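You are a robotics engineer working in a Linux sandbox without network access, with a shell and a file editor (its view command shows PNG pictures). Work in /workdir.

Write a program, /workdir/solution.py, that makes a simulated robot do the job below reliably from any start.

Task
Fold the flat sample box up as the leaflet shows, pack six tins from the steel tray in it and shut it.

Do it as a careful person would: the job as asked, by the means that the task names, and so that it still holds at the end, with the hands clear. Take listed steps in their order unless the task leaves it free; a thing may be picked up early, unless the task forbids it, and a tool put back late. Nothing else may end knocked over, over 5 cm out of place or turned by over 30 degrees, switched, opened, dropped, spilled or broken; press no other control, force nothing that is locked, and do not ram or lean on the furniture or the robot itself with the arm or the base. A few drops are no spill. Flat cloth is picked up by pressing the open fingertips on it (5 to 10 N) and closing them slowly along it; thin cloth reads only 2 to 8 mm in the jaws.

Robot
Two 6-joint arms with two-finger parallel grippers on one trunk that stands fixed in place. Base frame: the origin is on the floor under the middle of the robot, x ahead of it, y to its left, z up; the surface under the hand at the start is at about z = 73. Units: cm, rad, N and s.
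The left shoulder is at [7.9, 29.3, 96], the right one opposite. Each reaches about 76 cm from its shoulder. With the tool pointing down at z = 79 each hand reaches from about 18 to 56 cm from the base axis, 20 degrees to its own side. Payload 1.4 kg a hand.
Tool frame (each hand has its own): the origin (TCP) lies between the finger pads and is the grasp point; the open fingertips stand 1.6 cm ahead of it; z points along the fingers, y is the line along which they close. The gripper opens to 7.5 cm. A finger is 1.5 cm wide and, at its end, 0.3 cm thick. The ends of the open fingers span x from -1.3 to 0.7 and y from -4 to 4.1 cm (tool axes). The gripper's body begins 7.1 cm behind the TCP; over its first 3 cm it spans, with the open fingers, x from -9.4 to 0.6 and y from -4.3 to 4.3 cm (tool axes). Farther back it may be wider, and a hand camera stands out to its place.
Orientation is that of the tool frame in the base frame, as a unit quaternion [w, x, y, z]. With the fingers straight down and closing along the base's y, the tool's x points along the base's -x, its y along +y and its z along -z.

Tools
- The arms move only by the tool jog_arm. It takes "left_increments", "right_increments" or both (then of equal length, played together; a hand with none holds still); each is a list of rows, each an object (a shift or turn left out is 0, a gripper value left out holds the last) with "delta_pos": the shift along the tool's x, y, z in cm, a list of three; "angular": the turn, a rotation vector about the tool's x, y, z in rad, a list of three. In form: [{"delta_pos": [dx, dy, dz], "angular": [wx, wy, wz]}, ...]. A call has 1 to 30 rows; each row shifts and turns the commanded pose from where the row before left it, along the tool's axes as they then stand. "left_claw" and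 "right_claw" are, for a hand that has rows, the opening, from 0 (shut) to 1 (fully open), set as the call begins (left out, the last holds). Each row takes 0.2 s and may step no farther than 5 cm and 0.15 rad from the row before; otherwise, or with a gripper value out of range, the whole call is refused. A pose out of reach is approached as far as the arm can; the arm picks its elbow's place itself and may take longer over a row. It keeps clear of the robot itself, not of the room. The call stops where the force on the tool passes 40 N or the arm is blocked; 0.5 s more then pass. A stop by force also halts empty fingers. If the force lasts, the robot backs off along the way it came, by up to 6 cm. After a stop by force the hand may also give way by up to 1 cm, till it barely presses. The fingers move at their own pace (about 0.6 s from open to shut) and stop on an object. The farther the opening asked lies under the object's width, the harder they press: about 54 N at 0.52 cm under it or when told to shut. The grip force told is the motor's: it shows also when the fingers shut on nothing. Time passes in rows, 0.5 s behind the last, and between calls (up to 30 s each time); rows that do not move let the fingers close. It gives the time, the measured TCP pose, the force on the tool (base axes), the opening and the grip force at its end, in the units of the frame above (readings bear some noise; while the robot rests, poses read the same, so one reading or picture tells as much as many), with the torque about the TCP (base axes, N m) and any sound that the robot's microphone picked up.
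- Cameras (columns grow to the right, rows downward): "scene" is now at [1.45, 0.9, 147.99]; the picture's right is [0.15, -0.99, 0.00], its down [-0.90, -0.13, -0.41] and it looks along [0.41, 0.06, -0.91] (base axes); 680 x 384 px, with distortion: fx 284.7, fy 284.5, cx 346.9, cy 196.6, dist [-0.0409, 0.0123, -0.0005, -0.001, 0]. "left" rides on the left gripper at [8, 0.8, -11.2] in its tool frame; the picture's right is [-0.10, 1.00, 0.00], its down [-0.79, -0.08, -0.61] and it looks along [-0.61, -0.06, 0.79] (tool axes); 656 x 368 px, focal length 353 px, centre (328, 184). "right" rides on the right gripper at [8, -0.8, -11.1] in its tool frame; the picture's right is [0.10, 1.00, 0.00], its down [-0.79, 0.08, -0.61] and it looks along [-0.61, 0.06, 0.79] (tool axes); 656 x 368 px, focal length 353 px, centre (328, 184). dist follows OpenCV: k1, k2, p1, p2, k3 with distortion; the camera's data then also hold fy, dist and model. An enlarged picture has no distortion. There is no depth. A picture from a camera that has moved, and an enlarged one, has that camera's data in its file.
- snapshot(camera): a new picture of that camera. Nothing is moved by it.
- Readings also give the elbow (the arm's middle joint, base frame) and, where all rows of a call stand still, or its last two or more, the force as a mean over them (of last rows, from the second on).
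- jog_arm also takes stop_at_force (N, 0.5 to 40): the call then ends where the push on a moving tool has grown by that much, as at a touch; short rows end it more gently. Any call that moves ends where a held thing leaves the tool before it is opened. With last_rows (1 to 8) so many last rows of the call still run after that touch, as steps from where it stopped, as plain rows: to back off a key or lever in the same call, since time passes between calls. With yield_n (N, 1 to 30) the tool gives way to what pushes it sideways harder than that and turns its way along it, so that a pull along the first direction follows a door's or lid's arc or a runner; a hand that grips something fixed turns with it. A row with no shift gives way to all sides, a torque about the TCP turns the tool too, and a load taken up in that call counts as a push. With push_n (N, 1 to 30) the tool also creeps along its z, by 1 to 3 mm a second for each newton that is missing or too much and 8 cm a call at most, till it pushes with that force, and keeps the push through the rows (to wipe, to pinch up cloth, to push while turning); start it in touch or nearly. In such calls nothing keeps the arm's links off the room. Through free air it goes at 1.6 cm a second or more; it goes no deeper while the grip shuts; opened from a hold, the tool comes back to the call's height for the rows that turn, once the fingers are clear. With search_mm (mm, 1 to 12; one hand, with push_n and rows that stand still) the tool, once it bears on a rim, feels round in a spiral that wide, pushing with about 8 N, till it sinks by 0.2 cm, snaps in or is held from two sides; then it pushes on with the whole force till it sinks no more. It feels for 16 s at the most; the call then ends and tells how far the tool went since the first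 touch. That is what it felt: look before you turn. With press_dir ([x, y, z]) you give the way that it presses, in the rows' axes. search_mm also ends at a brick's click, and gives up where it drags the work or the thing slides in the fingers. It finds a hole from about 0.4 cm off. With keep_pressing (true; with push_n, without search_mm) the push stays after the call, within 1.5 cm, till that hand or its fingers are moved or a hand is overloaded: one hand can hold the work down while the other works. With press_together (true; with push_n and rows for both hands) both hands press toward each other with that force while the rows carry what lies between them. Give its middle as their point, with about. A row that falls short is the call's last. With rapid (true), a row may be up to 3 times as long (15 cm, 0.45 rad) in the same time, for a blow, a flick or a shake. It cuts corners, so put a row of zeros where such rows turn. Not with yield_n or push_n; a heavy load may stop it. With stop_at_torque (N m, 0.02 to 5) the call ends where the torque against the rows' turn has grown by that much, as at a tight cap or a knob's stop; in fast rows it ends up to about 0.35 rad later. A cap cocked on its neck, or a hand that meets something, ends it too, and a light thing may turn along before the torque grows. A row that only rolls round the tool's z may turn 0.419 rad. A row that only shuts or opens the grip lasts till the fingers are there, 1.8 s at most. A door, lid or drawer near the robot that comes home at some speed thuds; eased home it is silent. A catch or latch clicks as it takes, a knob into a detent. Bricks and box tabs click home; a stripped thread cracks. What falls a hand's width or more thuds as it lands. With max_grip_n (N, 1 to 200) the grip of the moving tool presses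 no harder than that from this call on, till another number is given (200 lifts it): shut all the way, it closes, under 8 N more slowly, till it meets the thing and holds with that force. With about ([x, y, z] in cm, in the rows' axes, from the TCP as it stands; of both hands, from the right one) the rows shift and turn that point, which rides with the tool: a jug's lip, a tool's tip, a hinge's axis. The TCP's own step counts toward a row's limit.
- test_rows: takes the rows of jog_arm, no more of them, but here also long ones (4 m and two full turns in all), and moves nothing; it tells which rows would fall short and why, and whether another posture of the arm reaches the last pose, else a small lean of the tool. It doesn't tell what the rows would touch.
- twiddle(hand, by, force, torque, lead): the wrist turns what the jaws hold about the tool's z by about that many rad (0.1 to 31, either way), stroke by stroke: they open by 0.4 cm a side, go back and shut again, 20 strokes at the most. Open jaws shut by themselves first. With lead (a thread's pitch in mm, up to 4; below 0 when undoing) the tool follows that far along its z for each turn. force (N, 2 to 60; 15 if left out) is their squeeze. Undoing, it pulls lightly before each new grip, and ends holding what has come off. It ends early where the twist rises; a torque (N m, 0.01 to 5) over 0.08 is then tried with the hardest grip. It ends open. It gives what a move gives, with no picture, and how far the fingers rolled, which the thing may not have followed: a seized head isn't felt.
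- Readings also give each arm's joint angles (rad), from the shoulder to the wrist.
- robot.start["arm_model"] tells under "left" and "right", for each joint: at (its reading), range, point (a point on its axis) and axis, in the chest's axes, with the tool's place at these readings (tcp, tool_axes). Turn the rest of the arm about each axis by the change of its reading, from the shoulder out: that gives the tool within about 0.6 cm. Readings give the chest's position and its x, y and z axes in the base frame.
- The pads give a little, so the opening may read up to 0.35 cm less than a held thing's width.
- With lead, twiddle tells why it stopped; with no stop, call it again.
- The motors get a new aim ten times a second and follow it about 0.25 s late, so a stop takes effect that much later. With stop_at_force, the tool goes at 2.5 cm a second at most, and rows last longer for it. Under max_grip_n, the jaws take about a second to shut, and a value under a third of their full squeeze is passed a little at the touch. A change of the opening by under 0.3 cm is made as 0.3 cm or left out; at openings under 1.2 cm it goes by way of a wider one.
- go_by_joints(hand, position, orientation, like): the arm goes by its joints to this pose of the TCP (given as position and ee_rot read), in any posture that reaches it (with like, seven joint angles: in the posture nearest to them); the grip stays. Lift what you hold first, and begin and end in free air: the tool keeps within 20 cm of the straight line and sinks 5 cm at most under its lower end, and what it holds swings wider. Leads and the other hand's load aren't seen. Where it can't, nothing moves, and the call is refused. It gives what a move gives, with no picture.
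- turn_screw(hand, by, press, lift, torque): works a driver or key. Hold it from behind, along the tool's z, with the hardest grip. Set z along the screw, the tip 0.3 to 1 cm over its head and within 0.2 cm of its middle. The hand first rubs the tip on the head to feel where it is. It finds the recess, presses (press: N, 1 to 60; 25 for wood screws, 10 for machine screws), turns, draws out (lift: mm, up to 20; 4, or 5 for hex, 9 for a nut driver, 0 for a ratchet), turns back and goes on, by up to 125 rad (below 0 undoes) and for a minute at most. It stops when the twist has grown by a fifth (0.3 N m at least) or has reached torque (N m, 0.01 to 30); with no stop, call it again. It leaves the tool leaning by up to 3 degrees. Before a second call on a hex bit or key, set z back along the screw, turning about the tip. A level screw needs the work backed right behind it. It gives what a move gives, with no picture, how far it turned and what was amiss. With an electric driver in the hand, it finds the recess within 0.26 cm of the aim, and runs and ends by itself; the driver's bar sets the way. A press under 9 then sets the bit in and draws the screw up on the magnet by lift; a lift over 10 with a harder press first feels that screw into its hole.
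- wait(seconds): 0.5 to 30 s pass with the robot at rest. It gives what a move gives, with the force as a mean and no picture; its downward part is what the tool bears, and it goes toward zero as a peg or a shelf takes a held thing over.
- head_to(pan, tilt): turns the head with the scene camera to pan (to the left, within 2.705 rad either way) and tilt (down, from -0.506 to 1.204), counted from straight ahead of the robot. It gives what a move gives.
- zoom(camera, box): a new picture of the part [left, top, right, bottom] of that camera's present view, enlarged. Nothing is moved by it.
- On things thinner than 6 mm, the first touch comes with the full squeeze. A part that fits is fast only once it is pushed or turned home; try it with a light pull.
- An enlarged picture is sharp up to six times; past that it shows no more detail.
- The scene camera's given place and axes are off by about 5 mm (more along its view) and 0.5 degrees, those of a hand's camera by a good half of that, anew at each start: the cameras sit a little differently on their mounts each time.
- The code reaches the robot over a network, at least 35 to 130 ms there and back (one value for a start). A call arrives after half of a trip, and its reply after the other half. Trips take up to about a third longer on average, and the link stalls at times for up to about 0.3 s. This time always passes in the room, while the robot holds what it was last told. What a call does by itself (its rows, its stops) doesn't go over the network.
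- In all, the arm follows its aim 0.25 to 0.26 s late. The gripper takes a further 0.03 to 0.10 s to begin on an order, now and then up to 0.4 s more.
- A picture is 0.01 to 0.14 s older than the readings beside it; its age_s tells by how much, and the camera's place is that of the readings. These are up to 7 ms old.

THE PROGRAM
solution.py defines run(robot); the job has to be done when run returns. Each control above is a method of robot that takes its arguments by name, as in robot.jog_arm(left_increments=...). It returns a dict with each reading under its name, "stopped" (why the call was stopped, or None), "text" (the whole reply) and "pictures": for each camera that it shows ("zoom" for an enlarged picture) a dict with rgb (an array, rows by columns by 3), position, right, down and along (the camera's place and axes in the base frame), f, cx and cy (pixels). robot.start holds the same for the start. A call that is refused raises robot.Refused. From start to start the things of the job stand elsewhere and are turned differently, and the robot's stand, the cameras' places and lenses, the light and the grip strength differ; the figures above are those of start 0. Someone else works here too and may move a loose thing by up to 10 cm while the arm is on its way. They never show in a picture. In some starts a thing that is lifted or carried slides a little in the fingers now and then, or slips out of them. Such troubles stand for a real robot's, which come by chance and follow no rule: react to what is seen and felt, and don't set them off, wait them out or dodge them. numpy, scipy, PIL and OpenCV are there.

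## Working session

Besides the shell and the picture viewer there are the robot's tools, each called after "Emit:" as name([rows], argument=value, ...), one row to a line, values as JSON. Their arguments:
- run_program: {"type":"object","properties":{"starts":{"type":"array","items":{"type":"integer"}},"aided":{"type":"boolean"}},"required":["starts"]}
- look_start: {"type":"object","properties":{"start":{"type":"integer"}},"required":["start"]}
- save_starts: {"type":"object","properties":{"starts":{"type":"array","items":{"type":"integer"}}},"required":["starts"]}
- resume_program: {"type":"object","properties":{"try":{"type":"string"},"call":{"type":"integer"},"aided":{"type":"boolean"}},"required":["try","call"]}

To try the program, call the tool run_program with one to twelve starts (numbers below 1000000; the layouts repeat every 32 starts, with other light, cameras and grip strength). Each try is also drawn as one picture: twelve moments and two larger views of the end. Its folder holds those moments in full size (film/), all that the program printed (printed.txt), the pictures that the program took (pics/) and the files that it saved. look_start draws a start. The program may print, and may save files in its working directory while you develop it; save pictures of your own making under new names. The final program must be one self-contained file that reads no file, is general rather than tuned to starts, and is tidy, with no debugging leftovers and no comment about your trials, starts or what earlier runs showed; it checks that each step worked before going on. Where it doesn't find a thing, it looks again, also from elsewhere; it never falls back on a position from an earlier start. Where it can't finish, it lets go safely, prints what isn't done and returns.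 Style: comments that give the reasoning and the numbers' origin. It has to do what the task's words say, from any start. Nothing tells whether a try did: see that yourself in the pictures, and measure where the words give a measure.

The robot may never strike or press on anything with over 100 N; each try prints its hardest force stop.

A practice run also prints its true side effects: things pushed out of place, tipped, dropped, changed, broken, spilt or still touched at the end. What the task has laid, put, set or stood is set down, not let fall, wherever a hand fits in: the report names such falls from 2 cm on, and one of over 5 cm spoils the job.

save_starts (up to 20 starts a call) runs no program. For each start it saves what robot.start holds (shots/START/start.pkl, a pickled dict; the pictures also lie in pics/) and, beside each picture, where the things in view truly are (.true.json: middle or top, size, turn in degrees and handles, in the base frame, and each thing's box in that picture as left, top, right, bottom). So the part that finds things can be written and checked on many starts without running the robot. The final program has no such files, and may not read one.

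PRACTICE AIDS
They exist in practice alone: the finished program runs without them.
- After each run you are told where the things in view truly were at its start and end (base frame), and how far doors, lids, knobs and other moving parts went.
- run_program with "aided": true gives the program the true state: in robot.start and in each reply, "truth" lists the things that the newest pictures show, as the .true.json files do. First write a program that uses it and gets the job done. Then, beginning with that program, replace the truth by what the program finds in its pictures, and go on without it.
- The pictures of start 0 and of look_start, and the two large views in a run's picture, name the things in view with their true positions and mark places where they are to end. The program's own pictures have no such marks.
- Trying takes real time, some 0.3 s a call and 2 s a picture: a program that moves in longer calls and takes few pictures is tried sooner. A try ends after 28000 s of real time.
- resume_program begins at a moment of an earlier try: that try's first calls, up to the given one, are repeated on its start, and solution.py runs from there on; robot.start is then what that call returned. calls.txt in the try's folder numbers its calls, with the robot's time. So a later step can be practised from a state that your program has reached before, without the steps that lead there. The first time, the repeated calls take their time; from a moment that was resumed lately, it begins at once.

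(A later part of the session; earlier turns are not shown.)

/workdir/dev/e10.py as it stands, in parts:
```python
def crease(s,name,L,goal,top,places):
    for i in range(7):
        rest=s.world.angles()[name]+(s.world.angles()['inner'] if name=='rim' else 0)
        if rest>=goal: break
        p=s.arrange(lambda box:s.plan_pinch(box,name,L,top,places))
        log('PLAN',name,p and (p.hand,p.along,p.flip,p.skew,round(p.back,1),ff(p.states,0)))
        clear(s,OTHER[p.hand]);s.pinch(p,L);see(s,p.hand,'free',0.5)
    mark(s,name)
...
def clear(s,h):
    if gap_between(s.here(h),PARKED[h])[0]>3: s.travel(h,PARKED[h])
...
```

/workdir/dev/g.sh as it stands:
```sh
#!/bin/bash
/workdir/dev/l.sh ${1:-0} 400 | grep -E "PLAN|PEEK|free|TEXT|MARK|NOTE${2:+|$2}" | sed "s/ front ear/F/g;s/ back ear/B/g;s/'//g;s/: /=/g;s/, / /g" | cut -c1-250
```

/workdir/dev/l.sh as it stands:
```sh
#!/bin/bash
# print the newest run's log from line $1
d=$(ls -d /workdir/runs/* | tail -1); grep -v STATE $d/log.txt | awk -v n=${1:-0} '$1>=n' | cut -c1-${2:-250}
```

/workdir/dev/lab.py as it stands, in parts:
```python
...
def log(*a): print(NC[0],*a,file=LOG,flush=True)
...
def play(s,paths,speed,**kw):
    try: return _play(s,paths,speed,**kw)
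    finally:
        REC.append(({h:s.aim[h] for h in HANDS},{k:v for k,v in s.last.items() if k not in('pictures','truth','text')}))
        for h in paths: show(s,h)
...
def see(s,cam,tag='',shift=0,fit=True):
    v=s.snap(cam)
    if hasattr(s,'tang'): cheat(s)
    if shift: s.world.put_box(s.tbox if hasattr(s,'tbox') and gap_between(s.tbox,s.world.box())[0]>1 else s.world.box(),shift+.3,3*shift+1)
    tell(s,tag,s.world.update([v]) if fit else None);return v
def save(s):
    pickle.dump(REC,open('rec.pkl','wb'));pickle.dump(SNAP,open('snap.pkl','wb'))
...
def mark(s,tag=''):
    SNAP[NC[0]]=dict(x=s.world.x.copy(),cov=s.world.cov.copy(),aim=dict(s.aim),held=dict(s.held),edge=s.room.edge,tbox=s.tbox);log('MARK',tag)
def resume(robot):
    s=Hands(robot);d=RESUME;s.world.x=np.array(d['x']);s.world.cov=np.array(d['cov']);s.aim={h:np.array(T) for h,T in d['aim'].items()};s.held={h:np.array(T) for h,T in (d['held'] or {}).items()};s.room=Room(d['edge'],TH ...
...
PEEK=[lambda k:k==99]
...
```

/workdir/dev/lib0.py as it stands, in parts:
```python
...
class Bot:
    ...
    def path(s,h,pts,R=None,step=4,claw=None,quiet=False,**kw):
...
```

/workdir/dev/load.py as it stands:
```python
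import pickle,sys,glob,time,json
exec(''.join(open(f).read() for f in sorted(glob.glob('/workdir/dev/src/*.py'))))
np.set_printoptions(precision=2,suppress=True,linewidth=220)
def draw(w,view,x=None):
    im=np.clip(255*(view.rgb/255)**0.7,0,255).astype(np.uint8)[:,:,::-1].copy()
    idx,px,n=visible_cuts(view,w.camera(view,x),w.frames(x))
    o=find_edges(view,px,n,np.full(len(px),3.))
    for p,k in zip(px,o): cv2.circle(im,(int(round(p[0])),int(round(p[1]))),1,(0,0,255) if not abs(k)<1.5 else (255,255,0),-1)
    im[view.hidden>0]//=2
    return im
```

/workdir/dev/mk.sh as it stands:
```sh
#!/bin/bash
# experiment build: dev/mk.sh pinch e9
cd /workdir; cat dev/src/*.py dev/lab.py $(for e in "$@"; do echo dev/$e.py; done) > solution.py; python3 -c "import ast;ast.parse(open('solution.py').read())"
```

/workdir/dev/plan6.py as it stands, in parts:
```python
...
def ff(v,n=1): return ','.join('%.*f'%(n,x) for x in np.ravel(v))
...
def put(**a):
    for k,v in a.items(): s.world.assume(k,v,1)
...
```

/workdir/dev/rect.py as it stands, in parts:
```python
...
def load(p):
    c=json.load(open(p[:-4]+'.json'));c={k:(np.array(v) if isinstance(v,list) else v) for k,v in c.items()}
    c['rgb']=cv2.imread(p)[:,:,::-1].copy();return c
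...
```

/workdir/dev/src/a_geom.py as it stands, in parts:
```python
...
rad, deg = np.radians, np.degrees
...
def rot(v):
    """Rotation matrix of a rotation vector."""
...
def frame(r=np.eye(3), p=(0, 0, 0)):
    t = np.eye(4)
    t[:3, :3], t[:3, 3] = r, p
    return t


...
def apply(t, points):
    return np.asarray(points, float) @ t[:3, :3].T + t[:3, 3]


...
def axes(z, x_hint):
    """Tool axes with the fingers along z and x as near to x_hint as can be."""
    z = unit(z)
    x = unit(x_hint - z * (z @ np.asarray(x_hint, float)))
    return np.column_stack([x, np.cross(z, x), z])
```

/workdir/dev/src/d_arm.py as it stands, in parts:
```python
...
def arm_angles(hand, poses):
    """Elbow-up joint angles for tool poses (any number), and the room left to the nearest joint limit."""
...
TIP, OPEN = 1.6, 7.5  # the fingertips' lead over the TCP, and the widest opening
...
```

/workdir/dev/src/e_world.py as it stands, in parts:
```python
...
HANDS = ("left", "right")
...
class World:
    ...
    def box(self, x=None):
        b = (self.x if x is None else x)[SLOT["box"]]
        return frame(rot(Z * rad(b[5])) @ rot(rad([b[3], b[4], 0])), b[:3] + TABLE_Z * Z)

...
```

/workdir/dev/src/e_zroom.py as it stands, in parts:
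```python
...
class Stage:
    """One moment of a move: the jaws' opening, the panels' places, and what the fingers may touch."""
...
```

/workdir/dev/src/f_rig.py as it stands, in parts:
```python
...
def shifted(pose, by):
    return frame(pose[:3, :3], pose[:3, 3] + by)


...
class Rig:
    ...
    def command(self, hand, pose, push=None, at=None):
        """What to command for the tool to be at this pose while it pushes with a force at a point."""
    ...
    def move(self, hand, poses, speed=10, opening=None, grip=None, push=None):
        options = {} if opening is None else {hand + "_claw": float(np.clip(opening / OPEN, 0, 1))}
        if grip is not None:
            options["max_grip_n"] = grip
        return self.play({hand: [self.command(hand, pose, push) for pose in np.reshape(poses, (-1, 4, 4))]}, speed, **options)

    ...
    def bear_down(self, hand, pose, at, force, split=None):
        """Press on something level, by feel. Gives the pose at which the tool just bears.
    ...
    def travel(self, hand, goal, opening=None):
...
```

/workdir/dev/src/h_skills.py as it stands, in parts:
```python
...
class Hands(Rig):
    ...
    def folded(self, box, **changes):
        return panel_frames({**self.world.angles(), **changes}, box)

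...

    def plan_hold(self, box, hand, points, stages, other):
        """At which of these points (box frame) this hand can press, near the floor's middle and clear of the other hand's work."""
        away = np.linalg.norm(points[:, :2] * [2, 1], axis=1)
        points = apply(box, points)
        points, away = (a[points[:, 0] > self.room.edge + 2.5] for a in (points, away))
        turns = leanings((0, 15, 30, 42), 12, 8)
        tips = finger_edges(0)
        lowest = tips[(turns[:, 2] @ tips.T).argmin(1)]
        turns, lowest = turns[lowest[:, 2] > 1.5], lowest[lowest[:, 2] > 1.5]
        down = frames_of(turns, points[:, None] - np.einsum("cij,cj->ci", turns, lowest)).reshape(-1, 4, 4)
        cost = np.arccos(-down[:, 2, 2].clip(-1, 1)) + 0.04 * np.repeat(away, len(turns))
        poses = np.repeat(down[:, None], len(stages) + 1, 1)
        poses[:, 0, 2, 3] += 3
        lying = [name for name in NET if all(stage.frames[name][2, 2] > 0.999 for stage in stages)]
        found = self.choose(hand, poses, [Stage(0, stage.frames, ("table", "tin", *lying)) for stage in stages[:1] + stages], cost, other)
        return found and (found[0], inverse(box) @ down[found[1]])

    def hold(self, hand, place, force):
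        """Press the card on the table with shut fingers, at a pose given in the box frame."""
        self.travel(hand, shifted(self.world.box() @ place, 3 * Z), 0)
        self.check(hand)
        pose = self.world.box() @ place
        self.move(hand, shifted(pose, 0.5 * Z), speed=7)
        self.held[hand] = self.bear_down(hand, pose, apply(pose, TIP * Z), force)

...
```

```bash
cd /workdir; python3 -c "
import pickle
R=pickle.load(open('runs/041_start10/rec.pkl','rb'))
from collections import Counter
c=Counter(k for a,r in R for k in r);print(c)
for a,r in R:
    for k in r:
        if c[k]<len(R): print(k,r[k],r['t'])
"; tail -n 12 runs/041_start10/calls.txt | cut -c1-200; cat runs/041_start10/printed.txt | head; grep -rh TEXT runs/*/log.txt | cut -d' ' -f2- | cut -c1-150 | sort | uniq -c | sort -rn | head -20; ls runs/041_start10/pics | tail -n 12
```

```text
Counter({'stopped': 68, 't': 68, 'left_position': 68, 'left_ee_rot': 68, 'left_wrist_force': 68, 'left_moment': 68, 'left_grip_width': 68, 'left_gripper_force': 68, 'left_joint angles': 68, 'left_elbow': 68, 'right_position': 68, 'right_ee_rot': 68, 'right_wrist_force': 68, 'right_moment': 68, 'right_grip_width': 68, 'right_gripper_force': 68, 'right_joint angles': 68, 'right_elbow': 68, 'chest position': 68, 'chest axes': 68, 'head pan, tilt': 68, 'stops so far': 68, "right joints allow a turn about the tool's z of": 44, "left joints allow a turn about the tool's z of": 24, 'left_mean force': 6, 'right_mean force': 6})
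right joints allow a turn about the tool's z of [2.618, -1.571] 482.2
left joints allow a turn about the tool's z of [2.094, -2.094] 487.2
right joints allow a turn about the tool's z of [1.396, -2.618] 491.1
right joints allow a turn about the tool's z of [1.396, -2.793] 492.3
right joints allow a turn about the tool's z of [1.396, -2.793] 493.3
right joints allow a turn about the tool's z of [1.396, -2.793] 494.5
right joints allow a turn about the tool's z of [1.396, -2.793] 495.3
right joints allow a turn about the tool's z of [1.396, -2.793] 496.1
right joints allow a turn about the tool's z of [1.396, -2.793] 496.9
right joints allow a turn about the tool's z of [1.396, -2.793] 497.8
right joints allow a turn about the tool's z of [1.396, -2.793] 498.6
right joints allow a turn about the tool's z of [1.396, -2.793] 499.4
left_mean force [-0.84, -0.18, -0.54] 505.4
right_mean force [0.11, -2.52, 28.07] 505.4
right joints allow a turn about the tool's z of [1.396, -2.793] 505.4
right joints allow a turn about the tool's z of [1.745, -2.618] 508.4
right joints allow a turn about the tool's z of [1.571, -2.618] 509.9
right joints allow a turn about the tool's z of [1.571, -2.618] 511.9
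right joints allow a turn about the tool's z of [1.571, -2.618] 513.4
right joints allow a turn about the tool's z of [1.571, -2.618] 514.8
right joints allow a turn about the tool's z of [1.571, -2.618] 515.9
right joints allow a turn about the tool's z of [1.571, -2.618] 516.7
right joints allow a turn about the tool's z of [1.571, -2.618] 517.7
left_mean force [-0.27, -0.02, -0.26] 522.1
right_mean force [-0.55, 0.05, 27.98] 522.1
right joints allow a turn about the tool's z of [1.571, -2.618] 522.1
right joints allow a turn about the tool's z of [1.745, -2.443] 524.5
right joints allow a turn about the tool's z of [1.745, -2.443] 526.0
right joints allow a turn about the tool's z of [1.571, -2.618] 528.2
right joints allow a turn about the tool's z of [2.094, -2.094] 531.6
right joints allow a turn about the tool's z of [2.094, -2.094] 532.9
right joints allow a turn about the tool's z of [2.094, -2.094] 533.9
right joints allow a turn about the tool's z of [2.094, -2.094] 534.7
right joints allow a turn about the tool's z of [2.094, -2.094] 535.7
left joints allow a turn about the tool's z of [2.967, -1.222] 539.5
left joints allow a turn about the tool's z of [2.967, -1.222] 541.4
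left joints allow a turn about the tool's z of [2.967, -1.222] 542.6
left joints allow a turn about the tool's z of [2.967, -1.222] 543.6
left joints allow a turn about the tool's z of [2.967, -1.047] 544.9
left joints allow a turn about the tool's z of [2.967, -1.047] 546.1
left joints allow a turn about the tool's z of [3.142, -1.047] 547.5
left joints allow a turn about the tool's z of [3.142, -1.047] 548.8
left joints allow a turn about the tool's z of [2.967, -1.222] 551.2
right joints allow a turn about the tool's z of [2.094, -2.094] 552.6
left joints allow a turn about the tool's z of [2.094, -2.094] 556.3
right joints allow a turn about the tool's z of [1.396, -2.793] 558.3
right joints allow a turn about the tool's z of [1.396, -2.793] 560.2
left_mean force [2.66, 0.91, 0.6] 562.8
right_mean force [-4.12, -3.19, 1.04] 562.8
right joints allow a turn about the tool's z of [1.396, -2.793] 562.8
right joints allow a turn about the tool's z of [2.269, -1.92] 565.5
right joints allow a turn about the tool's z of [1.571, -2.443] 567.9
left_mean force [1.81, 0.74, 0.2] 569.5
right_mean force [-0.19, 0.0, 0.09] 569.5
right joints allow a turn about the tool's z of [1.571, -2.443] 569.5
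right joints allow a turn about the tool's z of [1.571, -2.443] 570.8
right joints allow a turn about the tool's z of [2.094, -2.094] 573.3
right joints allow a turn about the tool's z of [2.094, -2.094] 574.5
right joints allow a turn about the tool's z of [2.094, -2.094] 575.6
right joints allow a turn about the tool's z of [2.094, -2.094] 576.4
right joints allow a turn about the tool's z of [2.269, -2.094] 577.6
left joints allow a turn about the tool's z of [3.142, -0.873] 583.0
left joints allow a turn about the tool's z of [3.142, -0.873] 584.8
left joints allow a turn about the tool's z of [3.142, -0.873] 586.5
left joints allow a turn about the tool's z of [3.142, -0.873] 587.6
left joints allow a turn about the tool's z of [3.142, -0.873] 589.0
left joints allow a turn about the tool's z of [3.142, -0.873] 590.3
left joints allow a turn about the tool's z of [3.142, -0.873] 591.2
left joints allow a turn about the tool's z of [3.142, -0.873] 592.4
left joints allow a turn about the tool's z of [0.175, -0.873] 593.5
right joints allow a turn about the tool's z of [1.396, -0.698] 595.1
left_mean force [-1.46, 1.38, -0.89] 597.2
right_mean force [1.05, 0.29, -2.42] 597.2
left joints allow a turn about the tool's z of [0.349, -0.873] 597.2
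left_mean force [3.29, -6.8, -1.38] 598.8
right_mean force [0.84, 0.03, -2.23] 598.8
left joints allow a turn about the tool's z of [0.349, -0.873] 598.8
left joints allow a turn about the tool's z of [0.698, -0.873] 600.3
left joints allow a turn about the tool's z of [2.094, -2.094] 605.2
right joints allow a turn about the tool's z of [2.618, -1.571] 607.4
425 593.6 s snapshot
426 595.1 s jog_arm
427 595.2 s snapshot
428 597.2 s jog_arm
429 597.3 s snapshot
430 598.8 s jog_arm
431 598.9 s snapshot
432 600.3 s jog_arm
433 600.4 s snapshot
434 605.2 s jog_arm
435 607.4 s jog_arm
436 607.5 s snapshot
      1 TEXT ['stopped in row 7 (right hand): the force on the tool passed its limit at 45 N (the readings are from after the stop); the commanded pose is now
      1 TEXT ['stopped in row 5 (right hand): the force on the tool passed its limit at 50 N (the readings are from after the stop); the commanded pose is now
      1 TEXT ['stopped in row 4 (right hand): the force on the tool passed its limit at 42 N (the readings are from after the stop); the commanded pose is now
      1 TEXT ['stopped in row 3 (right hand): the force on the tool passed its limit at 46 N (the readings are from after the stop); the commanded pose is now
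      1 TEXT ['stopped in row 3 (right hand): the force on the tool passed its limit at 45 N (the readings are from after the stop); the commanded pose is now
      1 TEXT ['stopped in row 3 (right hand): the force on the tool passed its limit at 42 N (the readings are from after the stop); the commanded pose is now
      1 TEXT ['stopped in row 3 (left hand): the force on the tool passed its limit at 47 N (the readings are from after the stop); the commanded pose is now 
      1 TEXT ['stopped in row 2 (right hand): the force on the tool passed its limit at 42 N (the readings are from after the stop); the commanded pose is now
      1 TEXT ['stopped in row 2 (left hand): the force on the tool passed its limit at 44 N (the readings are from after the stop); the commanded pose is now 
      1 TEXT ['right hand out of reach, approached as far as the arm can: row 9 (row 9: the arm would meet the other arm; short by 1.5 cm and 0.122 rad)']
      1 TEXT ['right hand out of reach, approached as far as the arm can: row 2 (row 2: the arm would meet the other arm; short by 0.4 cm and 0.0 rad)']
      1 TEXT ['right hand out of reach, approached as far as the arm can: row 16 (row 16: the arm would meet the other arm; short by 0.5 cm and 0.122 rad)']
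      1 TEXT ['left hand out of reach, approached as far as the arm can: row 18 (row 18: the arm would meet the other arm; short by 3.7 cm and 0.017 rad)']
      1 TEXT ["right hand out of reach, approached as far as the arm can: row 1 (row 1: the arm would meet the robot's body; short by 0.3 cm and 0.017 rad)"]
477_left.json
477_left.png
479_left.json
479_left.png
481_left.json
481_left.png
483_left.json
483_left.png
485_left.json
485_left.png
488_scene.json
488_scene.png
```

```bash
cd /workdir; cat > dev/e15.py <<'EOF'
def seat(s,h,u=0):
    B=s.world.box();best=None
    for x in (Y,-Y):
        for t in (0,12,-12):
            T=frame(axes(-Z,x)@rot(X*rad(t)),[u,7.2,5.4+TIP]);T[:3,3]=np.array([u,7.2,5.4])-TIP*T[:3,2];room=arm_angles(h,B@T)[1]-abs(t)/100
            if best is None or room>best[0]: best=room,T
    log('PLAN seat',best[0]);T=best[1]
    s.travel(h,shifted(B@T,4*Z),0);s.check(h);B=s.world.box();s.move(h,shifted(B@T,.6*Z),speed=7)
    P=s.bear_down(h,B@T,apply(B@T,TIP*Z),10);s.peek(h,1)
    for f in (18,26,33):
        s.play({h:[s.command(h,P,-f*Z)]*2},4);s.peek(h,1)
    s.move(h,[P,shifted(P,4*Z)],speed=8);see(s,h,'free',0.3)
def main(robot,S):
    s=resume(robot);S.append(s);PEEK[0]=lambda k:True
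    seat(s,'left');mark(s,'seated');PEEK[0]=lambda k:k==99
    crease(s,'far wing',4.14,86,172,(-21.3,-19.5,-23))
    crease(s,'near wing',4.14,86,172,(-21.3,-19.5,-23))
    crease(s,'flap',4.2,88,172,(0,3,-3))
    clear(s,'left');clear(s,'right');see(s,'scene','free');mark(s,'end')
EOF
dev/mk.sh resume e10 e15
```

```text
(no output)
```

Emit:
resume_program(try="041_start10", call=436, aided=true)

```text
start 10: the program crashed; ended at 611 s after 1 calls; force stops 0; side effects: none; picture: runs/042_start10/film.png
truly, at the start (base frame, cm): flat sample box middle [38.3, -23.4, 73.1], turned -177.0 degrees; tin middle [41.4, 8.4, 74.5], turned 61.0 degrees; flat sample box inside top [38.3, -23.5, 73.3], turned -177.0 degrees; tin middle [51.5, 12.2, 74.5], turned 38.0 degrees; tin middle [37.7, 18.5, 74.5], turned 130.0 degrees; tin middle [48.3, 5.3, 74.5], turned 15.0 degrees; tin middle [44.6, 15.3, 74.5], turned 84.0 degrees; tin middle [34.5, 11.6, 74.5], turned 107.0 degrees; flat sample box front wall middle [37.8, -13.3, 73.1], turned to -0.0 degrees (shut 90.0, open 0.0); flat sample box wall top middle [37.7, -10.5, 73.1], turned to -0.0 degrees (shut 90.0, open 0.0); flat sample box inner wall middle [37.5, -7.7, 73.1], turned to -0.0 degrees (shut 90.0, open 0.0); flat sample box right front ear middle [25.7, -13.8, 73.1], turned to -0.0 degrees (shut 90.0, open 0.0); flat sample box right side middle [26.2, -24.0, 73.1], turned to 0.0 degrees (shut 90.0, open 0.0); flat sample box left front ear middle [49.9, -12.5, 73.1], turned to -0.0 degrees (shut 90.0, open 0.0); flat sample box left side middle [50.4, -22.8, 73.1], turned to 0.0 degrees (shut 90.0, open 0.0); flat sample box back wall middle [38.8, -33.5, 73.1], turned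 to -0.0 degrees (shut 90.0, open 0.0)
truly, at the end (base frame, cm): flat sample box middle [39.1, -25.1, 73.1], turned -177.0 degrees; tin middle [41.4, 8.4, 74.5], turned 61.0 degrees; flat sample box inside top [39.2, -25.3, 73.3], turned -177.0 degrees; tin middle [51.5, 12.2, 74.5], turned 38.0 degrees; tin middle [37.7, 18.5, 74.5], turned 130.0 degrees; tin middle [48.3, 5.3, 74.5], turned 15.0 degrees; tin middle [44.6, 15.3, 74.5], turned 84.0 degrees; tin middle [34.5, 11.6, 74.5], turned 107.0 degrees; flat sample box wall top middle [38.7, -17.8, 78.2], turned to 72.9 degrees (shut 90.0, open 0.0); flat sample box left front ear middle [45.5, -17.4, 75.7], turned to 89.6 degrees (shut 90.0, open 0.0); flat sample box front wall middle [38.7, -17.4, 75.6], turned to 89.7 degrees (shut 90.0, open 0.0); flat sample box inner wall middle [38.7, -18.1, 75.8], turned to 105.9 degrees (shut 90.0, open 0.0); flat sample box right front ear middle [31.9, -18.2, 75.7], turned to 89.6 degrees (shut 90.0, open 0.0); flat sample box left side middle [48.8, -24.6, 75.6], turned to 88.5 degrees (shut 90.0, open 0.0); steel tray middle [43.0, 11.9, 73.6], turned 65.0 degrees; flat sample box right lid wing middle [29.2, -45.7, 73.2], turned to 0.3 degrees (shut 90.0, open 0.0)
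truly, parts that move: flat sample box front wall turns from 90 (shut) to 0 (open) degrees: -0 at the start, -1.3 to 91.9 on the way, 89.7 at the end; flat sample box wall top turns from 90 (shut) to 0 (open) degrees: -0 at the start, -0 to 86.4 on the way, 72.9 at the end; flat sample box inner wall turns from 90 (shut) to 0 (open) degrees: -0 at the start, -0 to 107 on the way, 105.9 at the end; flat sample box right front ear turns from 90 (shut) to 0 (open) degrees: -0 at the start, -0 to 107.9 on the way, 89.6 at the end; flat sample box right side turns from 90 (shut) to 0 (open) degrees: 0 at the start, 0 to 88.9 on the way, 88.5 at the end; flat sample box left front ear turns from 90 (shut) to 0 (open) degrees: -0 at the start, -0 to 103.4 on the way, 89.6 at the end; flat sample box left side turns from 90 (shut) to 0 (open) degrees: 0 at the start, 0 to 88.9 on the way, 88.5 at the end; flat sample box back wall turns from 90 (shut) to 0 (open) degrees: -0 at the start, -1.5 to 0.4 on the way, 0 at the end
Traceback (most recent call last):
  File "solution.py", line 1510, in run
    try: main(robot,S)
         ~~~~^^^^^^^^^
  File "solution.py", line 1564, in main
    seat(s,'left');mark(s,'seated');PEEK[0]=lambda k:k==99
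    ~~~~^^^^^^^^^^
  File "solution.py", line 1557, in seat
    s.travel(h,shifted(B@T,4*Z),0);s.check(h);B=s.world.box();s.move(h,shifted(B@T,.6*Z),speed=7)
    ~~~~~~~~^^^^^^^^^^^^^^^^^^^^^^
  File "solution.py", line 958, in travel
    self.move(hand, [*poses[:-1][1::2], poses[-1]], speed=22, opening=opening)
    ~~~~~~~~~^^^^^^^^^^^^^^^^^^^^^^^^^^^^^^^^^^^^^^^^^^^^^^^^^^^^^^^^^^^^^^^^^
  File "solution.py", line 867, in move
    return self.play({hand: [self.command(hand, pose, push) for pose in np.reshape(poses, (-1, 4, 4))]}, speed, **options)
           ~~~~~~~~~^^^^^^^^^^^^^^^^^^^^^^^^^^^^^^^^^^^^^^^^^^^^^^^^^^^^^^^^^^^^^^^^^^^^^^^^^^^^^^^^^^^^^^^^^^^^^^^^^^^^^^
  File "solution.py", line 1465, in play
    try: return _play(s,paths,speed,**kw)
                ~~~~~^^^^^^^^^^^^^^^^^^^^
  File "solution.py", line 860, in play
    raise Trouble(reply["stopped"] or "a pose was out of reach")
<run_path>.Trouble: a pose was out of reach
```

```bash
cd /workdir; cut -c1-400 runs/042_start10/log.txt; python3 -c "
import pickle
R=pickle.load(open('runs/041_start10/rec.pkl','rb'))
print(R[-1][1]['left_joint angles'],R[-1][1]['left_position'])
R=pickle.load(open('runs/042_start10/rec.pkl','rb'))
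print(R[-1][1]['left_joint angles'],R[-1][1]['left_position'],R[-1][0]['left'])
"
```

```text
436 PLAN seat -0.5348102788406486
437 TEXT ['left hand out of reach, approached as far as the arm can: row 16 (row 16: joint 6 at its end (1 is at the shoulder); short by 2.9 cm and 0.07 rad)']
437 l tip 7.2,18.0,14.4 z 0.01,-0.01,-1.00 e 0.0,0.0,0.0 F 1,-1,1 M -0.07,-0.01,-0.01 w 0.0 37
[-0.305, 0.101, 0.0, 1.674, 1.314, 1.569, -0.035] [31.48, 38.17, 98.95]
[0.705, 1.068, 0.0, 0.548, 1.452, 1.564, 2.051] [44.26, -7.87, 89.85] [[-2.24514953e-01 -9.73065958e-01  5.23037088e-02  4.42600000e+01]
 [-9.73657344e-01  2.21811759e-01 -5.28291633e-02 -7.87000000e+00]
 [ 3.98046827e-02 -6.27868273e-02 -9.97232872e-01  8.98500000e+01]
 [ 0.00000000e+00  0.00000000e+00  0.00000000e+00  1.00000000e+00]]
```

```bash
cd /workdir; cat dev/plan6.py; python3 - <<'EOF'
import re
p='dev/src/h_skills.py';s=open(p).read()
s=s.replace('def plan_hold(self, box, hand, points, stages, other):','def plan_hold(self, box, hand, points, stages, other, touched=()):')
s=s.replace('("table", "tin", *lying))','("table", "tin", *lying, *touched))')
open(p,'w').write(s)
EOF
cat > dev/e15.py <<'EOF'
def plan_seat(s,B):
    st=[Stage(0,s.folded(B))]
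    o=[(f[0],h,f[1]) for h in HANDS for f in [s.plan_hold(B,h,np.array([[0,7.25,5.4]]),st,None,('rim','front','inner','near front ear','far front ear'))] if f]
    return max(o,key=lambda a:a[0])[1:]
def seat(s):
    h,T=plan_seat(s,s.world.box());log('PLAN seat',h,ff(T[:3,2],2),ff(T[:3,0],2))
    s.hold(h,T,10);P=s.held.pop(h);s.peek(h,1)
    for f in (18,26,33):
        s.play({h:[s.command(h,P,-f*Z)]*2},4);s.peek(h,1)
    s.move(h,[P,shifted(P,4*Z)],speed=8);see(s,h,'free',0.3)
def main(robot,S):
    s=resume(robot);S.append(s);PEEK[0]=lambda k:True
    seat(s);mark(s,'seated');PEEK[0]=lambda k:k==99
    crease(s,'far wing',4.14,86,172,(-21.3,-19.5,-23))
    crease(s,'near wing',4.14,86,172,(-21.3,-19.5,-23))
    crease(s,'flap',4.2,88,172,(0,3,-3))
    clear(s,'left');clear(s,'right');see(s,'scene','free');mark(s,'end')
EOF
dev/mk.sh resume e10 e15; cd dev; python3 -c "
from plan6 import *
put(front=90,rim=73,inner=106,near=88,far=88)
h,T=plan_seat(s,s.world.box());print(h,T)"
```

```text
import sys;sys.path.insert(0,'dev')
from load import *
exec(open('dev/why.py').read());exec(open('dev/resume.py').read())
def ff(v,n=1): return ','.join('%.*f'%(n,x) for x in np.ravel(v))
class R: start=pickle.load(open('shots/10/start.pkl','rb'))
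def rect(c,yaw,a,b): return [np.array(c)+rot(Z*rad(yaw))[:2,:2]@[i*a,j*b] for i,j in((1,1),(-1,1),(-1,-1),(1,-1))]
THINGS={'tray':Slab(rect([43,11.9],65,12,8),73,75.7),'leaflet':Slab(rect([68,-22],0,7,19),73,100)}
s=Hands(R);s.room=Room(25,THINGS);s.world.x=np.array(RESUME['x'])
def put(**a):
    for k,v in a.items(): s.world.assume(k,v,1)
def d(p):
    if not p: return None
    e,pl=p if isinstance(p,tuple) else (p,np.eye(4))
    return e.hand[0],round(e.merit,1),ff(e.poses[1][:3,2],1),ff(e.poses[-2][:3,2],1),ff(pl[:3,3],0)
if __name__=='__main__':
  for x,y,yaw in ((39.6,-23.5,3),(39.6,-27,3),(40,-18,10),(44,-23,10)):
    B=frame(rot(Z*rad(yaw)),[x,y,73]);print(x,y,yaw)
    t=time.time();put(front=0,rim=13,inner=4);print(' scoop',d(s.plan_scoop(B)),round(time.time()-t,1))
    t=time.time();put(front=45,rim=14,inner=5);print(' bend',d(s.plan_bend(B,112)),round(time.time()-t,1))
    t=time.time();put(front=42,rim=40,inner=7);print(' roll',d(s.plan_roll(B)),round(time.time()-t,1))Traceback (most recent call last):
  File "<string>", line 2, in <module>
    from plan6 import *
  File "/workdir/dev/plan6.py", line 3, in <module>
    exec(open('dev/why.py').read());exec(open('dev/resume.py').read())
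         ~~~~^^^^^^^^^^^^^^
FileNotFoundError: [Errno 2] No such file or directory: 'dev/why.py'
```

```bash
cd /workdir; python3 -c "
import sys;sys.path.insert(0,'dev')
from plan6 import *
exec(open('dev/e15.py').read())
put(front=90,rim=73,inner=106,near=88,far=88)
h,T=plan_seat(s,s.world.box());print(h,T)"
```

```text
right [[-1.    0.08 -0.   -0.6 ]
 [ 0.08  1.   -0.    7.3 ]
 [-0.   -0.   -1.    7.  ]
 [ 0.    0.    0.    1.  ]]
```

Emit:
resume_program(try="041_start10", call=436, aided=true)

```text
start 10: the program crashed; ended at 702 s after 81 calls; force stops 1, the hardest at 40 N; side effects: none; picture: runs/043_start10/film.png
truly, at the start (base frame, cm): flat sample box middle [38.3, -23.4, 73.1], turned -177.0 degrees; tin middle [41.4, 8.4, 74.5], turned 61.0 degrees; flat sample box inside top [38.3, -23.5, 73.3], turned -177.0 degrees; tin middle [51.5, 12.2, 74.5], turned 38.0 degrees; tin middle [37.7, 18.5, 74.5], turned 130.0 degrees; tin middle [48.3, 5.3, 74.5], turned 15.0 degrees; tin middle [44.6, 15.3, 74.5], turned 84.0 degrees; tin middle [34.5, 11.6, 74.5], turned 107.0 degrees; flat sample box front wall middle [37.8, -13.3, 73.1], turned to -0.0 degrees (shut 90.0, open 0.0); flat sample box wall top middle [37.7, -10.5, 73.1], turned to -0.0 degrees (shut 90.0, open 0.0); flat sample box inner wall middle [37.5, -7.7, 73.1], turned to -0.0 degrees (shut 90.0, open 0.0); flat sample box right front ear middle [25.7, -13.8, 73.1], turned to -0.0 degrees (shut 90.0, open 0.0); flat sample box right side middle [26.2, -24.0, 73.1], turned to 0.0 degrees (shut 90.0, open 0.0); flat sample box left front ear middle [49.9, -12.5, 73.1], turned to -0.0 degrees (shut 90.0, open 0.0); flat sample box left side middle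 [50.4, -22.8, 73.1], turned to 0.0 degrees (shut 90.0, open 0.0); flat sample box back wall middle [38.8, -33.5, 73.1], turned to -0.0 degrees (shut 90.0, open 0.0)
truly, at the end (base frame, cm): flat sample box middle [39.0, -25.2, 73.2], turned -177.0 degrees; tin middle [41.4, 8.4, 74.5], turned 61.0 degrees; flat sample box inside top [39.0, -25.4, 73.3], turned -177.0 degrees; tin middle [51.5, 12.2, 74.5], turned 38.0 degrees; tin middle [37.7, 18.5, 74.5], turned 130.0 degrees; tin middle [48.3, 5.3, 74.5], turned 15.0 degrees; tin middle [44.6, 15.3, 74.5], turned 84.0 degrees; tin middle [34.5, 11.6, 74.5], turned 107.0 degrees; flat sample box right lid wing middle [29.0, -45.8, 73.2], turned to 0.4 degrees (shut 90.0, open 0.0); flat sample box lid middle [40.0, -44.9, 73.1], turned to 0.0 degrees (shut 90.0, open 0.0); flat sample box lid flap middle [40.5, -54.1, 73.2], turned to 0.3 degrees (shut 90.0, open 0.0); flat sample box right back ear middle [32.4, -33.3, 75.6], turned to 81.9 degrees (shut 90.0, open 0.0); flat sample box back wall middle [39.5, -35.4, 73.2], turned to -0.0 degrees (shut 90.0, open 0.0); flat sample box left lid wing middle [49.1, -44.8, 75.0], turned to 94.4 degrees (shut 90.0, open 0.0); flat sample box right side middle [29.3, -25.8, 75.6], turned to 89.0 degrees (shut 90.0, open 0.0); flat sample box left back ear middle [46.4, -32.8, 75.6], turned to 76.2 degrees (shut 90.0, open 0.0)
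truly, parts that move: flat sample box front wall turns from 90 (shut) to 0 (open) degrees: -0 at the start, -0 to 89.7 on the way, 89.4 at the end; flat sample box wall top turns from 90 (shut) to 0 (open) degrees: -0 at the start, -0 to 86.7 on the way, 86.7 at the end; flat sample box inner wall turns from 90 (shut) to 0 (open) degrees: -0 at the start, -0 to 105.9 on the way, 92.5 at the end; flat sample box right front ear turns from 90 (shut) to 0 (open) degrees: -0 at the start, -0 to 89.6 on the way, 89.6 at the end; flat sample box right side turns from 90 (shut) to 0 (open) degrees: 0 at the start, 0 to 89 on the way, 89 at the end; flat sample box left front ear turns from 90 (shut) to 0 (open) degrees: -0 at the start, -0 to -0 on the way, -0 at the end; flat sample box left side turns from 90 (shut) to 0 (open) degrees: 0 at the start, 0 to 89 on the way, 89 at the end; flat sample box back wall turns from 90 (shut) to 0 (open) degrees: -0 at the start, -0.1 to -0 on the way, -0 at the end
Traceback (most recent call last):
  File "solution.py", line 1510, in run
    try: main(robot,S)
         ~~~~^^^^^^^^^
  File "solution.py", line 1564, in main
    crease(s,'near wing',4.14,86,172,(-21.3,-19.5,-23))
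    ~~~~~~^^^^^^^^^^^^^^^^^^^^^^^^^^^^^^^^^^^^^^^^^^^^^
  File "solution.py", line 1522, in crease
    clear(s,OTHER[p.hand]);s.pinch(p,L);see(s,p.hand,'free',0.5)
                           ~~~~~~~^^^^^
  File "solution.py", line 1121, in pinch
    self.set_jaws(hand, width - 1.2, squeeze if rest < 4 else 5)
    ~~~~~~~~~~~~~^^^^^^^^^^^^^^^^^^^^^^^^^^^^^^^^^^^^^^^^^^^^^^^
  File "solution.py", line 871, in set_jaws
    return self.play({hand: [self.aim[hand]] * rows}, 10, **options)
           ~~~~~~~~~^^^^^^^^^^^^^^^^^^^^^^^^^^^^^^^^^^^^^^^^^^^^^^^^
  File "solution.py", line 1465, in play
    try: return _play(s,paths,speed,**kw)
                ~~~~~^^^^^^^^^^^^^^^^^^^^
  File "solution.py", line 860, in play
    raise Trouble(reply["stopped"] or "a pose was out of reach")
<run_path>.Trouble: stopped in row 1 (right hand): the force on the tool passed its limit at 40 N (the readings are from after the stop); the commanded pose is now the measured one
```

```bash
cd /workdir; dev/l.sh 436 260 | head -24; dev/g.sh 450
```

```text
436 PLAN seat right -0.00,-0.00,-1.00 -1.00,0.08,-0.00
437 r tip -0.9,7.3,8.7 z -0.01,-0.00,-1.00 e -0.2,0.0,0.3 F -2,-0,2 M -0.04,0.06,0.04 w 0.0 16
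438 LOOK check True 43/44 box 38.4,-24.7,-0.0,0.0,0.0,3.7 true 39.1,-25.1,3.0 {'front': (90, 89.7), 'rim': (73, 72.9), 'inner': (106, 105.9), 'far': (88, 88.5), 'far front ear': (90, None), 'far back ear': (77, 76.2), 'near': (89, 88.5), 'near front ear': (90,
439 r tip -0.9,7.2,6.2 z -0.00,0.00,-1.00 e -0.2,-0.0,0.3 F -4,-2,1 M -0.02,0.05,0.05 w 0.0 16
440 r tip -0.8,7.3,5.6 z -0.00,0.00,-1.00 e -0.2,-0.0,0.3 F 0,0,3 M -0.02,0.02,-0.01 w 0.0 16
441 r tip -0.8,7.2,5.5 z 0.00,-0.00,-1.00 e -0.2,-0.0,0.5 F 1,0,7 M -0.03,0.07,0.03 w 0.0 16
442 TEXT ['heard: click, click']
442 r tip -0.8,7.2,5.4 z 0.00,-0.00,-1.00 e -0.6,0.1,0.7 F 4,0,15 M -0.04,0.10,0.06 w 0.0 16
443 PEEK 39.1,-25.1,3.0 {'rim': 80.9, 'inner': 98.2, 'front': 89.5, 'near': 88.8, 'far': 88.8, 'near back ear': 82.0, 'far back ear': 76.2}
444 r tip -0.8,7.2,5.2 z 0.00,-0.00,-1.00 e -1.0,0.1,1.0 F 0,0,22 M -0.10,0.04,-0.00 w 0.0 17
445 PEEK 39.1,-25.1,3.0 {'rim': 81.2, 'inner': 97.8, 'front': 89.5, 'near': 88.8, 'far': 88.8, 'near back ear': 82.0, 'far back ear': 76.2}
446 r tip -0.9,7.1,5.1 z -0.00,-0.01,-1.00 e -1.3,0.2,1.4 F -2,-1,28 M 0.01,0.05,-0.01 w 0.0 17
447 PEEK 39.1,-25.1,3.0 {'rim': 83.9, 'inner': 95.2, 'front': 89.5, 'near': 88.9, 'far': 88.9, 'near back ear': 82.0, 'far back ear': 76.2}
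448 r tip -1.1,7.1,4.9 z -0.01,-0.01,-1.00 e -1.9,0.2,1.5 F 2,0,31 M 0.01,0.20,-0.01 w 0.0 16
449 PEEK 39.1,-25.1,3.0 {'rim': 86.4, 'inner': 92.8, 'front': 89.6, 'near': 89.0, 'far': 89.0, 'near back ear': 82.0, 'far back ear': 76.2}
450 r tip -1.0,7.3,9.3 z -0.01,-0.00,-1.00 e -0.4,-0.0,-0.0 F -1,-0,-2 M 0.03,-0.08,-0.01 w 0.0 16
451 LOOK free True 45/47 box 38.5,-24.6,-0.0,0.0,-0.0,3.7 true 39.1,-25.1,3.0 {'front': (90, 89.4), 'rim': (87, 86.7), 'inner': (92, 92.5), 'far': (89, 89.0), 'far front ear': (90, None), 'far back ear': (77, 76.2), 'near': (89, 89.0), 'near front ear': (90, N
451 MARK seated
451 PLAN far wing ('right', -21.3, 1, 0, np.float64(3.0), '-2,7,0,6,7,11,14,7,25,22,7,39,30,6,52')
452 r tip 10.0,-21.2,1.9 z -0.03,0.00,-1.00 e 0.0,0.1,0.2 F -9,4,2 M 0.01,-0.07,0.03 w 7.46 0
453 LOOK check True 46/46 box 38.2,-24.9,0.0,-0.0,0.0,3.9 true 39.1,-25.1,3.0 {'front': (90, None), 'rim': (87, None), 'inner': (92, None), 'far': (89, 89.0), 'far front ear': (90, None), 'far back ear': (77, 76.2), 'near': (89, None), 'near front ear': (90, N
454 r tip 10.0,-21.2,1.1 z -0.04,0.00,-1.00 e -0.1,0.1,0.3 F 3,-1,0 M 0.01,0.05,-0.04 w 7.46 0
455 r tip 9.9,-21.3,0.2 z -0.04,0.01,-1.00 e -0.1,0.0,0.3 F -5,3,4 M -0.07,0.09,-0.04 w 7.46 0
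456 r tip 9.8,-21.3,0.1 z -0.04,0.01,-1.00 e -0.1,0.0,0.6 F 3,-2,9 M -0.06,0.40,0.01 w 7.46 0
451 LOOK free True 45/47 box 38.5,-24.6,-0.0,0.0,-0.0,3.7 true 39.1,-25.1,3.0 {front=(90 89.4) rim=(87 86.7) inner=(92 92.5) far=(89 89.0) farF=(90 None) farB=(77 76.2) near=(89 89.0) nearF=(90 None) nearB=(82 82.0)}
451 MARK seated
451 PLAN far wing (right -21.3 1 0 np.float64(3.0) -2,7,0,6,7,11,14,7,25,22,7,39,30,6,52)
466 PEEK 39.2,-25.2,3.0 {far wing=17.8 farB=76.2 nearB=81.9 far=89.0}
469 LOOK free True 52/52 box 38.5,-25.0,0.0,-0.0,0.0,3.8 true 39.2,-25.2,3.0 {front=(90 None) rim=(87 None) inner=(92 None) far=(89 89.0) farF=(90 None) farB=(77 76.2) far wing=(18 17.8) near=(89 None) nearF=(90 None) nearB=(82 81.9)}
469 PLAN far wing (right -21.3 1 0 np.float64(3.0) 2,7,18,12,7,40,22,6,58,32,5,77,42,5,95)
478 PEEK 39.2,-25.2,3.0 {far wing=96.7 farB=76.2 nearB=81.9 far=89.0}
481 LOOK free True 51/51 box 38.4,-25.0,0.0,-0.0,0.0,3.9 true 39.2,-25.2,3.0 {front=(90 None) rim=(87 None) inner=(92 None) far=(89 89.0) farF=(90 None) farB=(77 76.2) far wing=(48 48.8) near=(89 None) nearF=(90 None) nearB=(82 81.9)}
481 PLAN far wing (right -21.3 1 0 np.float64(4.2) 2,7,48,2,5,86,30,5,104,30,4,120)
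491 PEEK 39.2,-25.2,3.0 {far wing=123.3 farB=76.2 nearB=81.9 far=89.0}
494 LOOK free True 54/54 box 38.5,-25.2,0.0,-0.0,0.0,3.7 true 39.2,-25.2,3.0 {front=(90 None) rim=(87 None) inner=(92 None) far=(89 89.0) farF=(90 None) farB=(77 76.2) far wing=(63 62.9) near=(89 None) nearF=(90 None) nearB=(82 81.9)}
494 PLAN far wing (right -21.3 1 0 np.float64(5.0) 2,7,63,2,5,86,40,5,110,40,4,130,38,3,140,34,3,151,27,2,162,14,2,172)
508 PEEK 39.2,-25.2,3.0 {far wing=172.0 farB=76.2 nearB=81.9 far=89.0}
511 LOOK free True 31/31 box 38.4,-25.1,0.0,-0.0,0.0,3.5 true 39.1,-25.2,3.0 {front=(90 None) rim=(87 None) inner=(92 None) far=(89 89.0) farF=(90 None) farB=(77 76.2) far wing=(94 94.4) near=(89 None) nearF=(90 None) nearB=(82 81.9)}
511 MARK far wing
511 PLAN near wing (right -21.3 -1 0 np.float64(3.0) -2,7,0,6,7,11,14,7,25,22,7,39,30,6,52)
517 TEXT [stopped in row 1 (right hand)=the force on the tool passed its limit at 40 N (the readings are from after the stop); the commanded pose is now the measured one]
```

```bash
cd /workdir; dev/l.sh 451 170 | grep -v LOOK | sed -n '3,18p'; dev/l.sh 511 170 | grep -v LOOK
```

```text
452 r tip 10.0,-21.2,1.9 z -0.03,0.00,-1.00 e 0.0,0.1,0.2 F -9,4,2 M 0.01,-0.07,0.03 w 7.46 0
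454 r tip 10.0,-21.2,1.1 z -0.04,0.00,-1.00 e -0.1,0.1,0.3 F 3,-1,0 M 0.01,0.05,-0.04 w 7.46 0
455 r tip 9.9,-21.3,0.2 z -0.04,0.01,-1.00 e -0.1,0.0,0.3 F -5,3,4 M -0.07,0.09,-0.04 w 7.46 0
456 r tip 9.8,-21.3,0.1 z -0.04,0.01,-1.00 e -0.1,0.0,0.6 F 3,-2,9 M -0.06,0.40,0.01 w 7.46 0
457 r tip 9.8,-21.3,-0.2 z -0.04,0.01,-1.00 e -1.4,1.6,1.8 F -2,1,26 M 0.01,1.02,-0.05 w 7.49 0
458 r tip 10.0,-21.2,-0.2 z -0.04,0.01,-1.00 e -1.5,1.8,2.0 F -9,4,26 M -0.18,-0.62,-0.18 w 7.42 0
459 r tip 10.0,-21.2,-0.2 z -0.04,0.01,-1.00 e -1.3,1.7,2.0 F 1,-1,28 M 0.16,1.19,0.06 w 7.46 0
460 r tip 10.0,-21.2,-0.3 z -0.05,0.01,-1.00 e -1.5,1.8,2.1 F -6,1,27 M -0.09,-0.20,-0.14 w 7.49 0
461 r tip 9.9,-21.3,-0.2 z -0.04,0.01,-1.00 e -1.3,1.6,2.0 F 4,-1,28 M 0.12,1.31,0.05 w 7.46 0
462 r tip 10.1,-21.2,-0.2 z -0.05,0.02,-1.00 e -1.5,1.7,2.1 F -8,2,27 M -0.20,-0.63,-0.16 w 7.42 0
463 r tip 10.0,-21.2,-0.2 z -0.03,0.01,-1.00 e -1.3,1.7,2.0 F 3,-1,28 M 0.18,1.21,0.09 w 7.46 0
464 r tip 9.8,-21.2,-0.2 z -0.04,0.01,-1.00 e -1.4,1.7,2.0 F 1,-2,27 M 0.16,1.13,0.08 w 7.01 15
465 r tip 7.9,-21.2,0.9 z 0.46,-0.01,-0.89 e 3.5,-0.0,2.9 F -2,-1,25 M -0.04,0.31,0.00 w 4.83 0
466 PEEK 39.2,-25.2,3.0 {'far wing': 17.8, 'far back ear': 76.2, 'near back ear': 81.9, 'far': 89.0}
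467 r tip 9.0,-21.3,1.6 z 0.44,0.00,-0.90 e 1.2,0.1,1.3 F -0,0,8 M 0.02,0.17,0.06 w 6.02 0
468 r tip 9.9,-21.2,6.1 z 0.07,0.01,-1.00 e -0.1,0.1,-0.2 F -2,0,-2 M 0.01,-0.04,0.04 w 7.49 0
511 MARK far wing
511 PLAN near wing ('right', -21.3, -1, 0, np.float64(3.0), '-2,7,0,6,7,11,14,7,25,22,7,39,30,6,52')
512 r tip -10.2,-21.5,1.8 z 0.04,0.01,-1.00 e -0.2,-0.1,0.2 F 4,-3,-3 M 0.03,0.03,-0.03 w 7.49 0
514 r tip -10.2,-21.5,0.9 z 0.04,0.01,-1.00 e -0.2,-0.2,0.2 F -0,1,2 M 0.04,0.02,-0.02 w 7.49 0
515 r tip -10.2,-21.5,0.3 z 0.04,0.01,-1.00 e -0.2,-0.1,0.3 F -1,1,6 M -0.05,0.23,0.01 w 7.49 0
516 r tip -10.7,-21.4,-0.0 z 0.01,-0.01,-1.00 e 2.1,0.8,1.0 F 2,2,24 M 0.08,-0.53,0.17 w 7.42 0
517 TEXT ['stopped in row 1 (right hand): the force on the tool passed its limit at 40 N (the readings are from after the stop); the commanded pose is now the measured on
517 r tip -10.2,-21.4,0.3 z 0.03,-0.00,-1.00 e 0.0,0.0,0.0 F 3,-3,7 M 0.03,0.32,0.03 w 7.1 0
```

```bash
cd /workdir; cat dev/load.py dev/edge.py dev/tops.py; python3 - <<'EOF'
import json,glob
for k in range(32):
    f=sorted(glob.glob('shots/%d/**/*scene*.true.json'%k,recursive=True))[0]
    d=json.load(open(f));d=d if isinstance(d,list) else d.get('things',d)
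    print(k,sum(t['name']=='tin' for t in d),sorted({t['name'] for t in d if not t['name'].startswith('flat') and t['name']!='tin'}),end=' | ')
EOF
ls shots/3 shots/3/pics
```

```text
import pickle,sys,glob,time,json
exec(''.join(open(f).read() for f in sorted(glob.glob('/workdir/dev/src/*.py'))))
np.set_printoptions(precision=2,suppress=True,linewidth=220)
def draw(w,view,x=None):
    im=np.clip(255*(view.rgb/255)**0.7,0,255).astype(np.uint8)[:,:,::-1].copy()
    idx,px,n=visible_cuts(view,w.camera(view,x),w.frames(x))
    o=find_edges(view,px,n,np.full(len(px),3.))
    for p,k in zip(px,o): cv2.circle(im,(int(round(p[0])),int(round(p[1]))),1,(0,0,255) if not abs(k)<1.5 else (255,255,0),-1)
    im[view.hidden>0]//=2
    return im
import sys;sys.path.insert(0,'dev')
from load import *
from PIL import Image
def prof(v,pose):
    pitch=0.25;corner=np.array([12.,-60.])
    px,shown=top_view(v,pose,TABLE_Z,corner,(150,380),pitch)
    rgb=v.sample(v.rgb,px);green=v.sample(v.excess,px)/v.sample(v.level,px)>0.05
    return rgb,shown&~green
out=[]
for n in range(32):
    st=pickle.load(open(f'shots/{n}/start.pkl','rb'));w=World();w.note_readings(st)
    v=w.view('scene',st['pictures']['scene']);rgb,ok=prof(v,w.camera(v))
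    tr=json.load(open(f'shots/{n}/pics/000_scene.true.json'))
    tr=tr if isinstance(tr,list) else tr['things']
    b=[t for t in tr if t['name']=='flat sample box'][0]
    L=np.log(rgb+8);d=np.linalg.norm(L[4:]-L[:-4],axis=2);g=ok[4:]&ok[:-4]
    sc=(np.minimum(d,0.35)*g).sum(1)/np.maximum(g.sum(1),60)/0.35
    xs=12+0.25*(np.arange(len(sc))+2)
    pk=[(xs[i],round(sc[i],2)) for i in range(3,len(sc)-3) if sc[i]==sc[i-3:i+4].max() and sc[i]>0.35]
    print(n,np.round(b['centre'][:2],0),round((b['yaw']+360)%360-180),[(float(a),float(c)) for a,c in pk])
    im=np.ascontiguousarray(rgb[::-1,::-1].clip(0,255).astype(np.uint8))
    for x in (20,30,40): cv2.line(im,(0,int(149-(x-12)*4)),(8,int(149-(x-12)*4)),(255,0,0))
    cv2.putText(im,str(n),(12,14),0,0.5,(255,255,0));out.append(im)
Image.fromarray(np.vstack([np.hstack(out[i:i+4]) for i in range(0,32,4)])).save('/tmp/m.png')
import sys;sys.path.insert(0,'dev')
from load import *
from PIL import Image
out=[]
for n in map(int,sys.argv[1:]):
    st=pickle.load(open(f'shots/{n}/start.pkl','rb'));w=World();w.note_readings(st)
    v=w.view('scene',st['pictures']['scene'])
    px,shown=top_view(v,w.camera(v),TABLE_Z,np.array([10.,-80.]),(170,280),0.5)
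    rgb=v.sample(v.rgb,px);rgb[~shown]*=0.35
    im=np.ascontiguousarray(rgb[::-1,::-1].clip(0,255).astype(np.uint8))
    cv2.putText(im,str(n),(4,14),0,0.5,(255,255,0));out.append(im)
Image.fromarray(np.vstack([np.hstack(out[i:i+4]) for i in range(0,len(out),4)])).save('/tmp/m.png')
0 6 ['steel tray'] | 1 6 ['steel tray'] | 2 6 ['steel tray'] | 3 6 [] | 4 6 ['steel tray'] | 5 6 [] | 6 6 [] | 7 6 [] | 8 6 ['steel tray'] | 9 6 [] | 10 6 [] | 11 6 ['steel tray'] | 12 6 [] | 13 6 [] | 14 6 ['steel tray'] | 15 6 ['steel tray'] | 16 6 [] | 17 6 ['steel tray'] | 18 6 ['steel tray'] | 19 6 [] | 20 6 ['steel tray'] | 21 6 ['steel tray'] | 22 6 [] | 23 6 [] | 24 6 ['steel tray'] | 25 6 [] | 26 6 ['steel tray'] | 27 6 ['steel tray'] | 28 6 ['steel tray'] | 29 6 ['steel tray'] | 30 6 ['steel tray'] | 31 6 [] | shots/3:
pics
start.pkl

shots/3/pics:
000_left.json
000_left.png
000_left.true.json
000_right.json
000_right.png
000_right.true.json
000_scene.json
000_scene.png
000_scene.true.json
```

```bash
cd /workdir; python3 dev/tops.py 0 3 5 7 10 12 14 16 21 23 27 28 30 31 19 9; python3 -c "
from PIL import Image
im=Image.open('/tmp/m.png');im.resize((im.width*3//2,im.height*3//2),Image.LANCZOS).save('/tmp/m.png')"
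```

```text
(no output)
```

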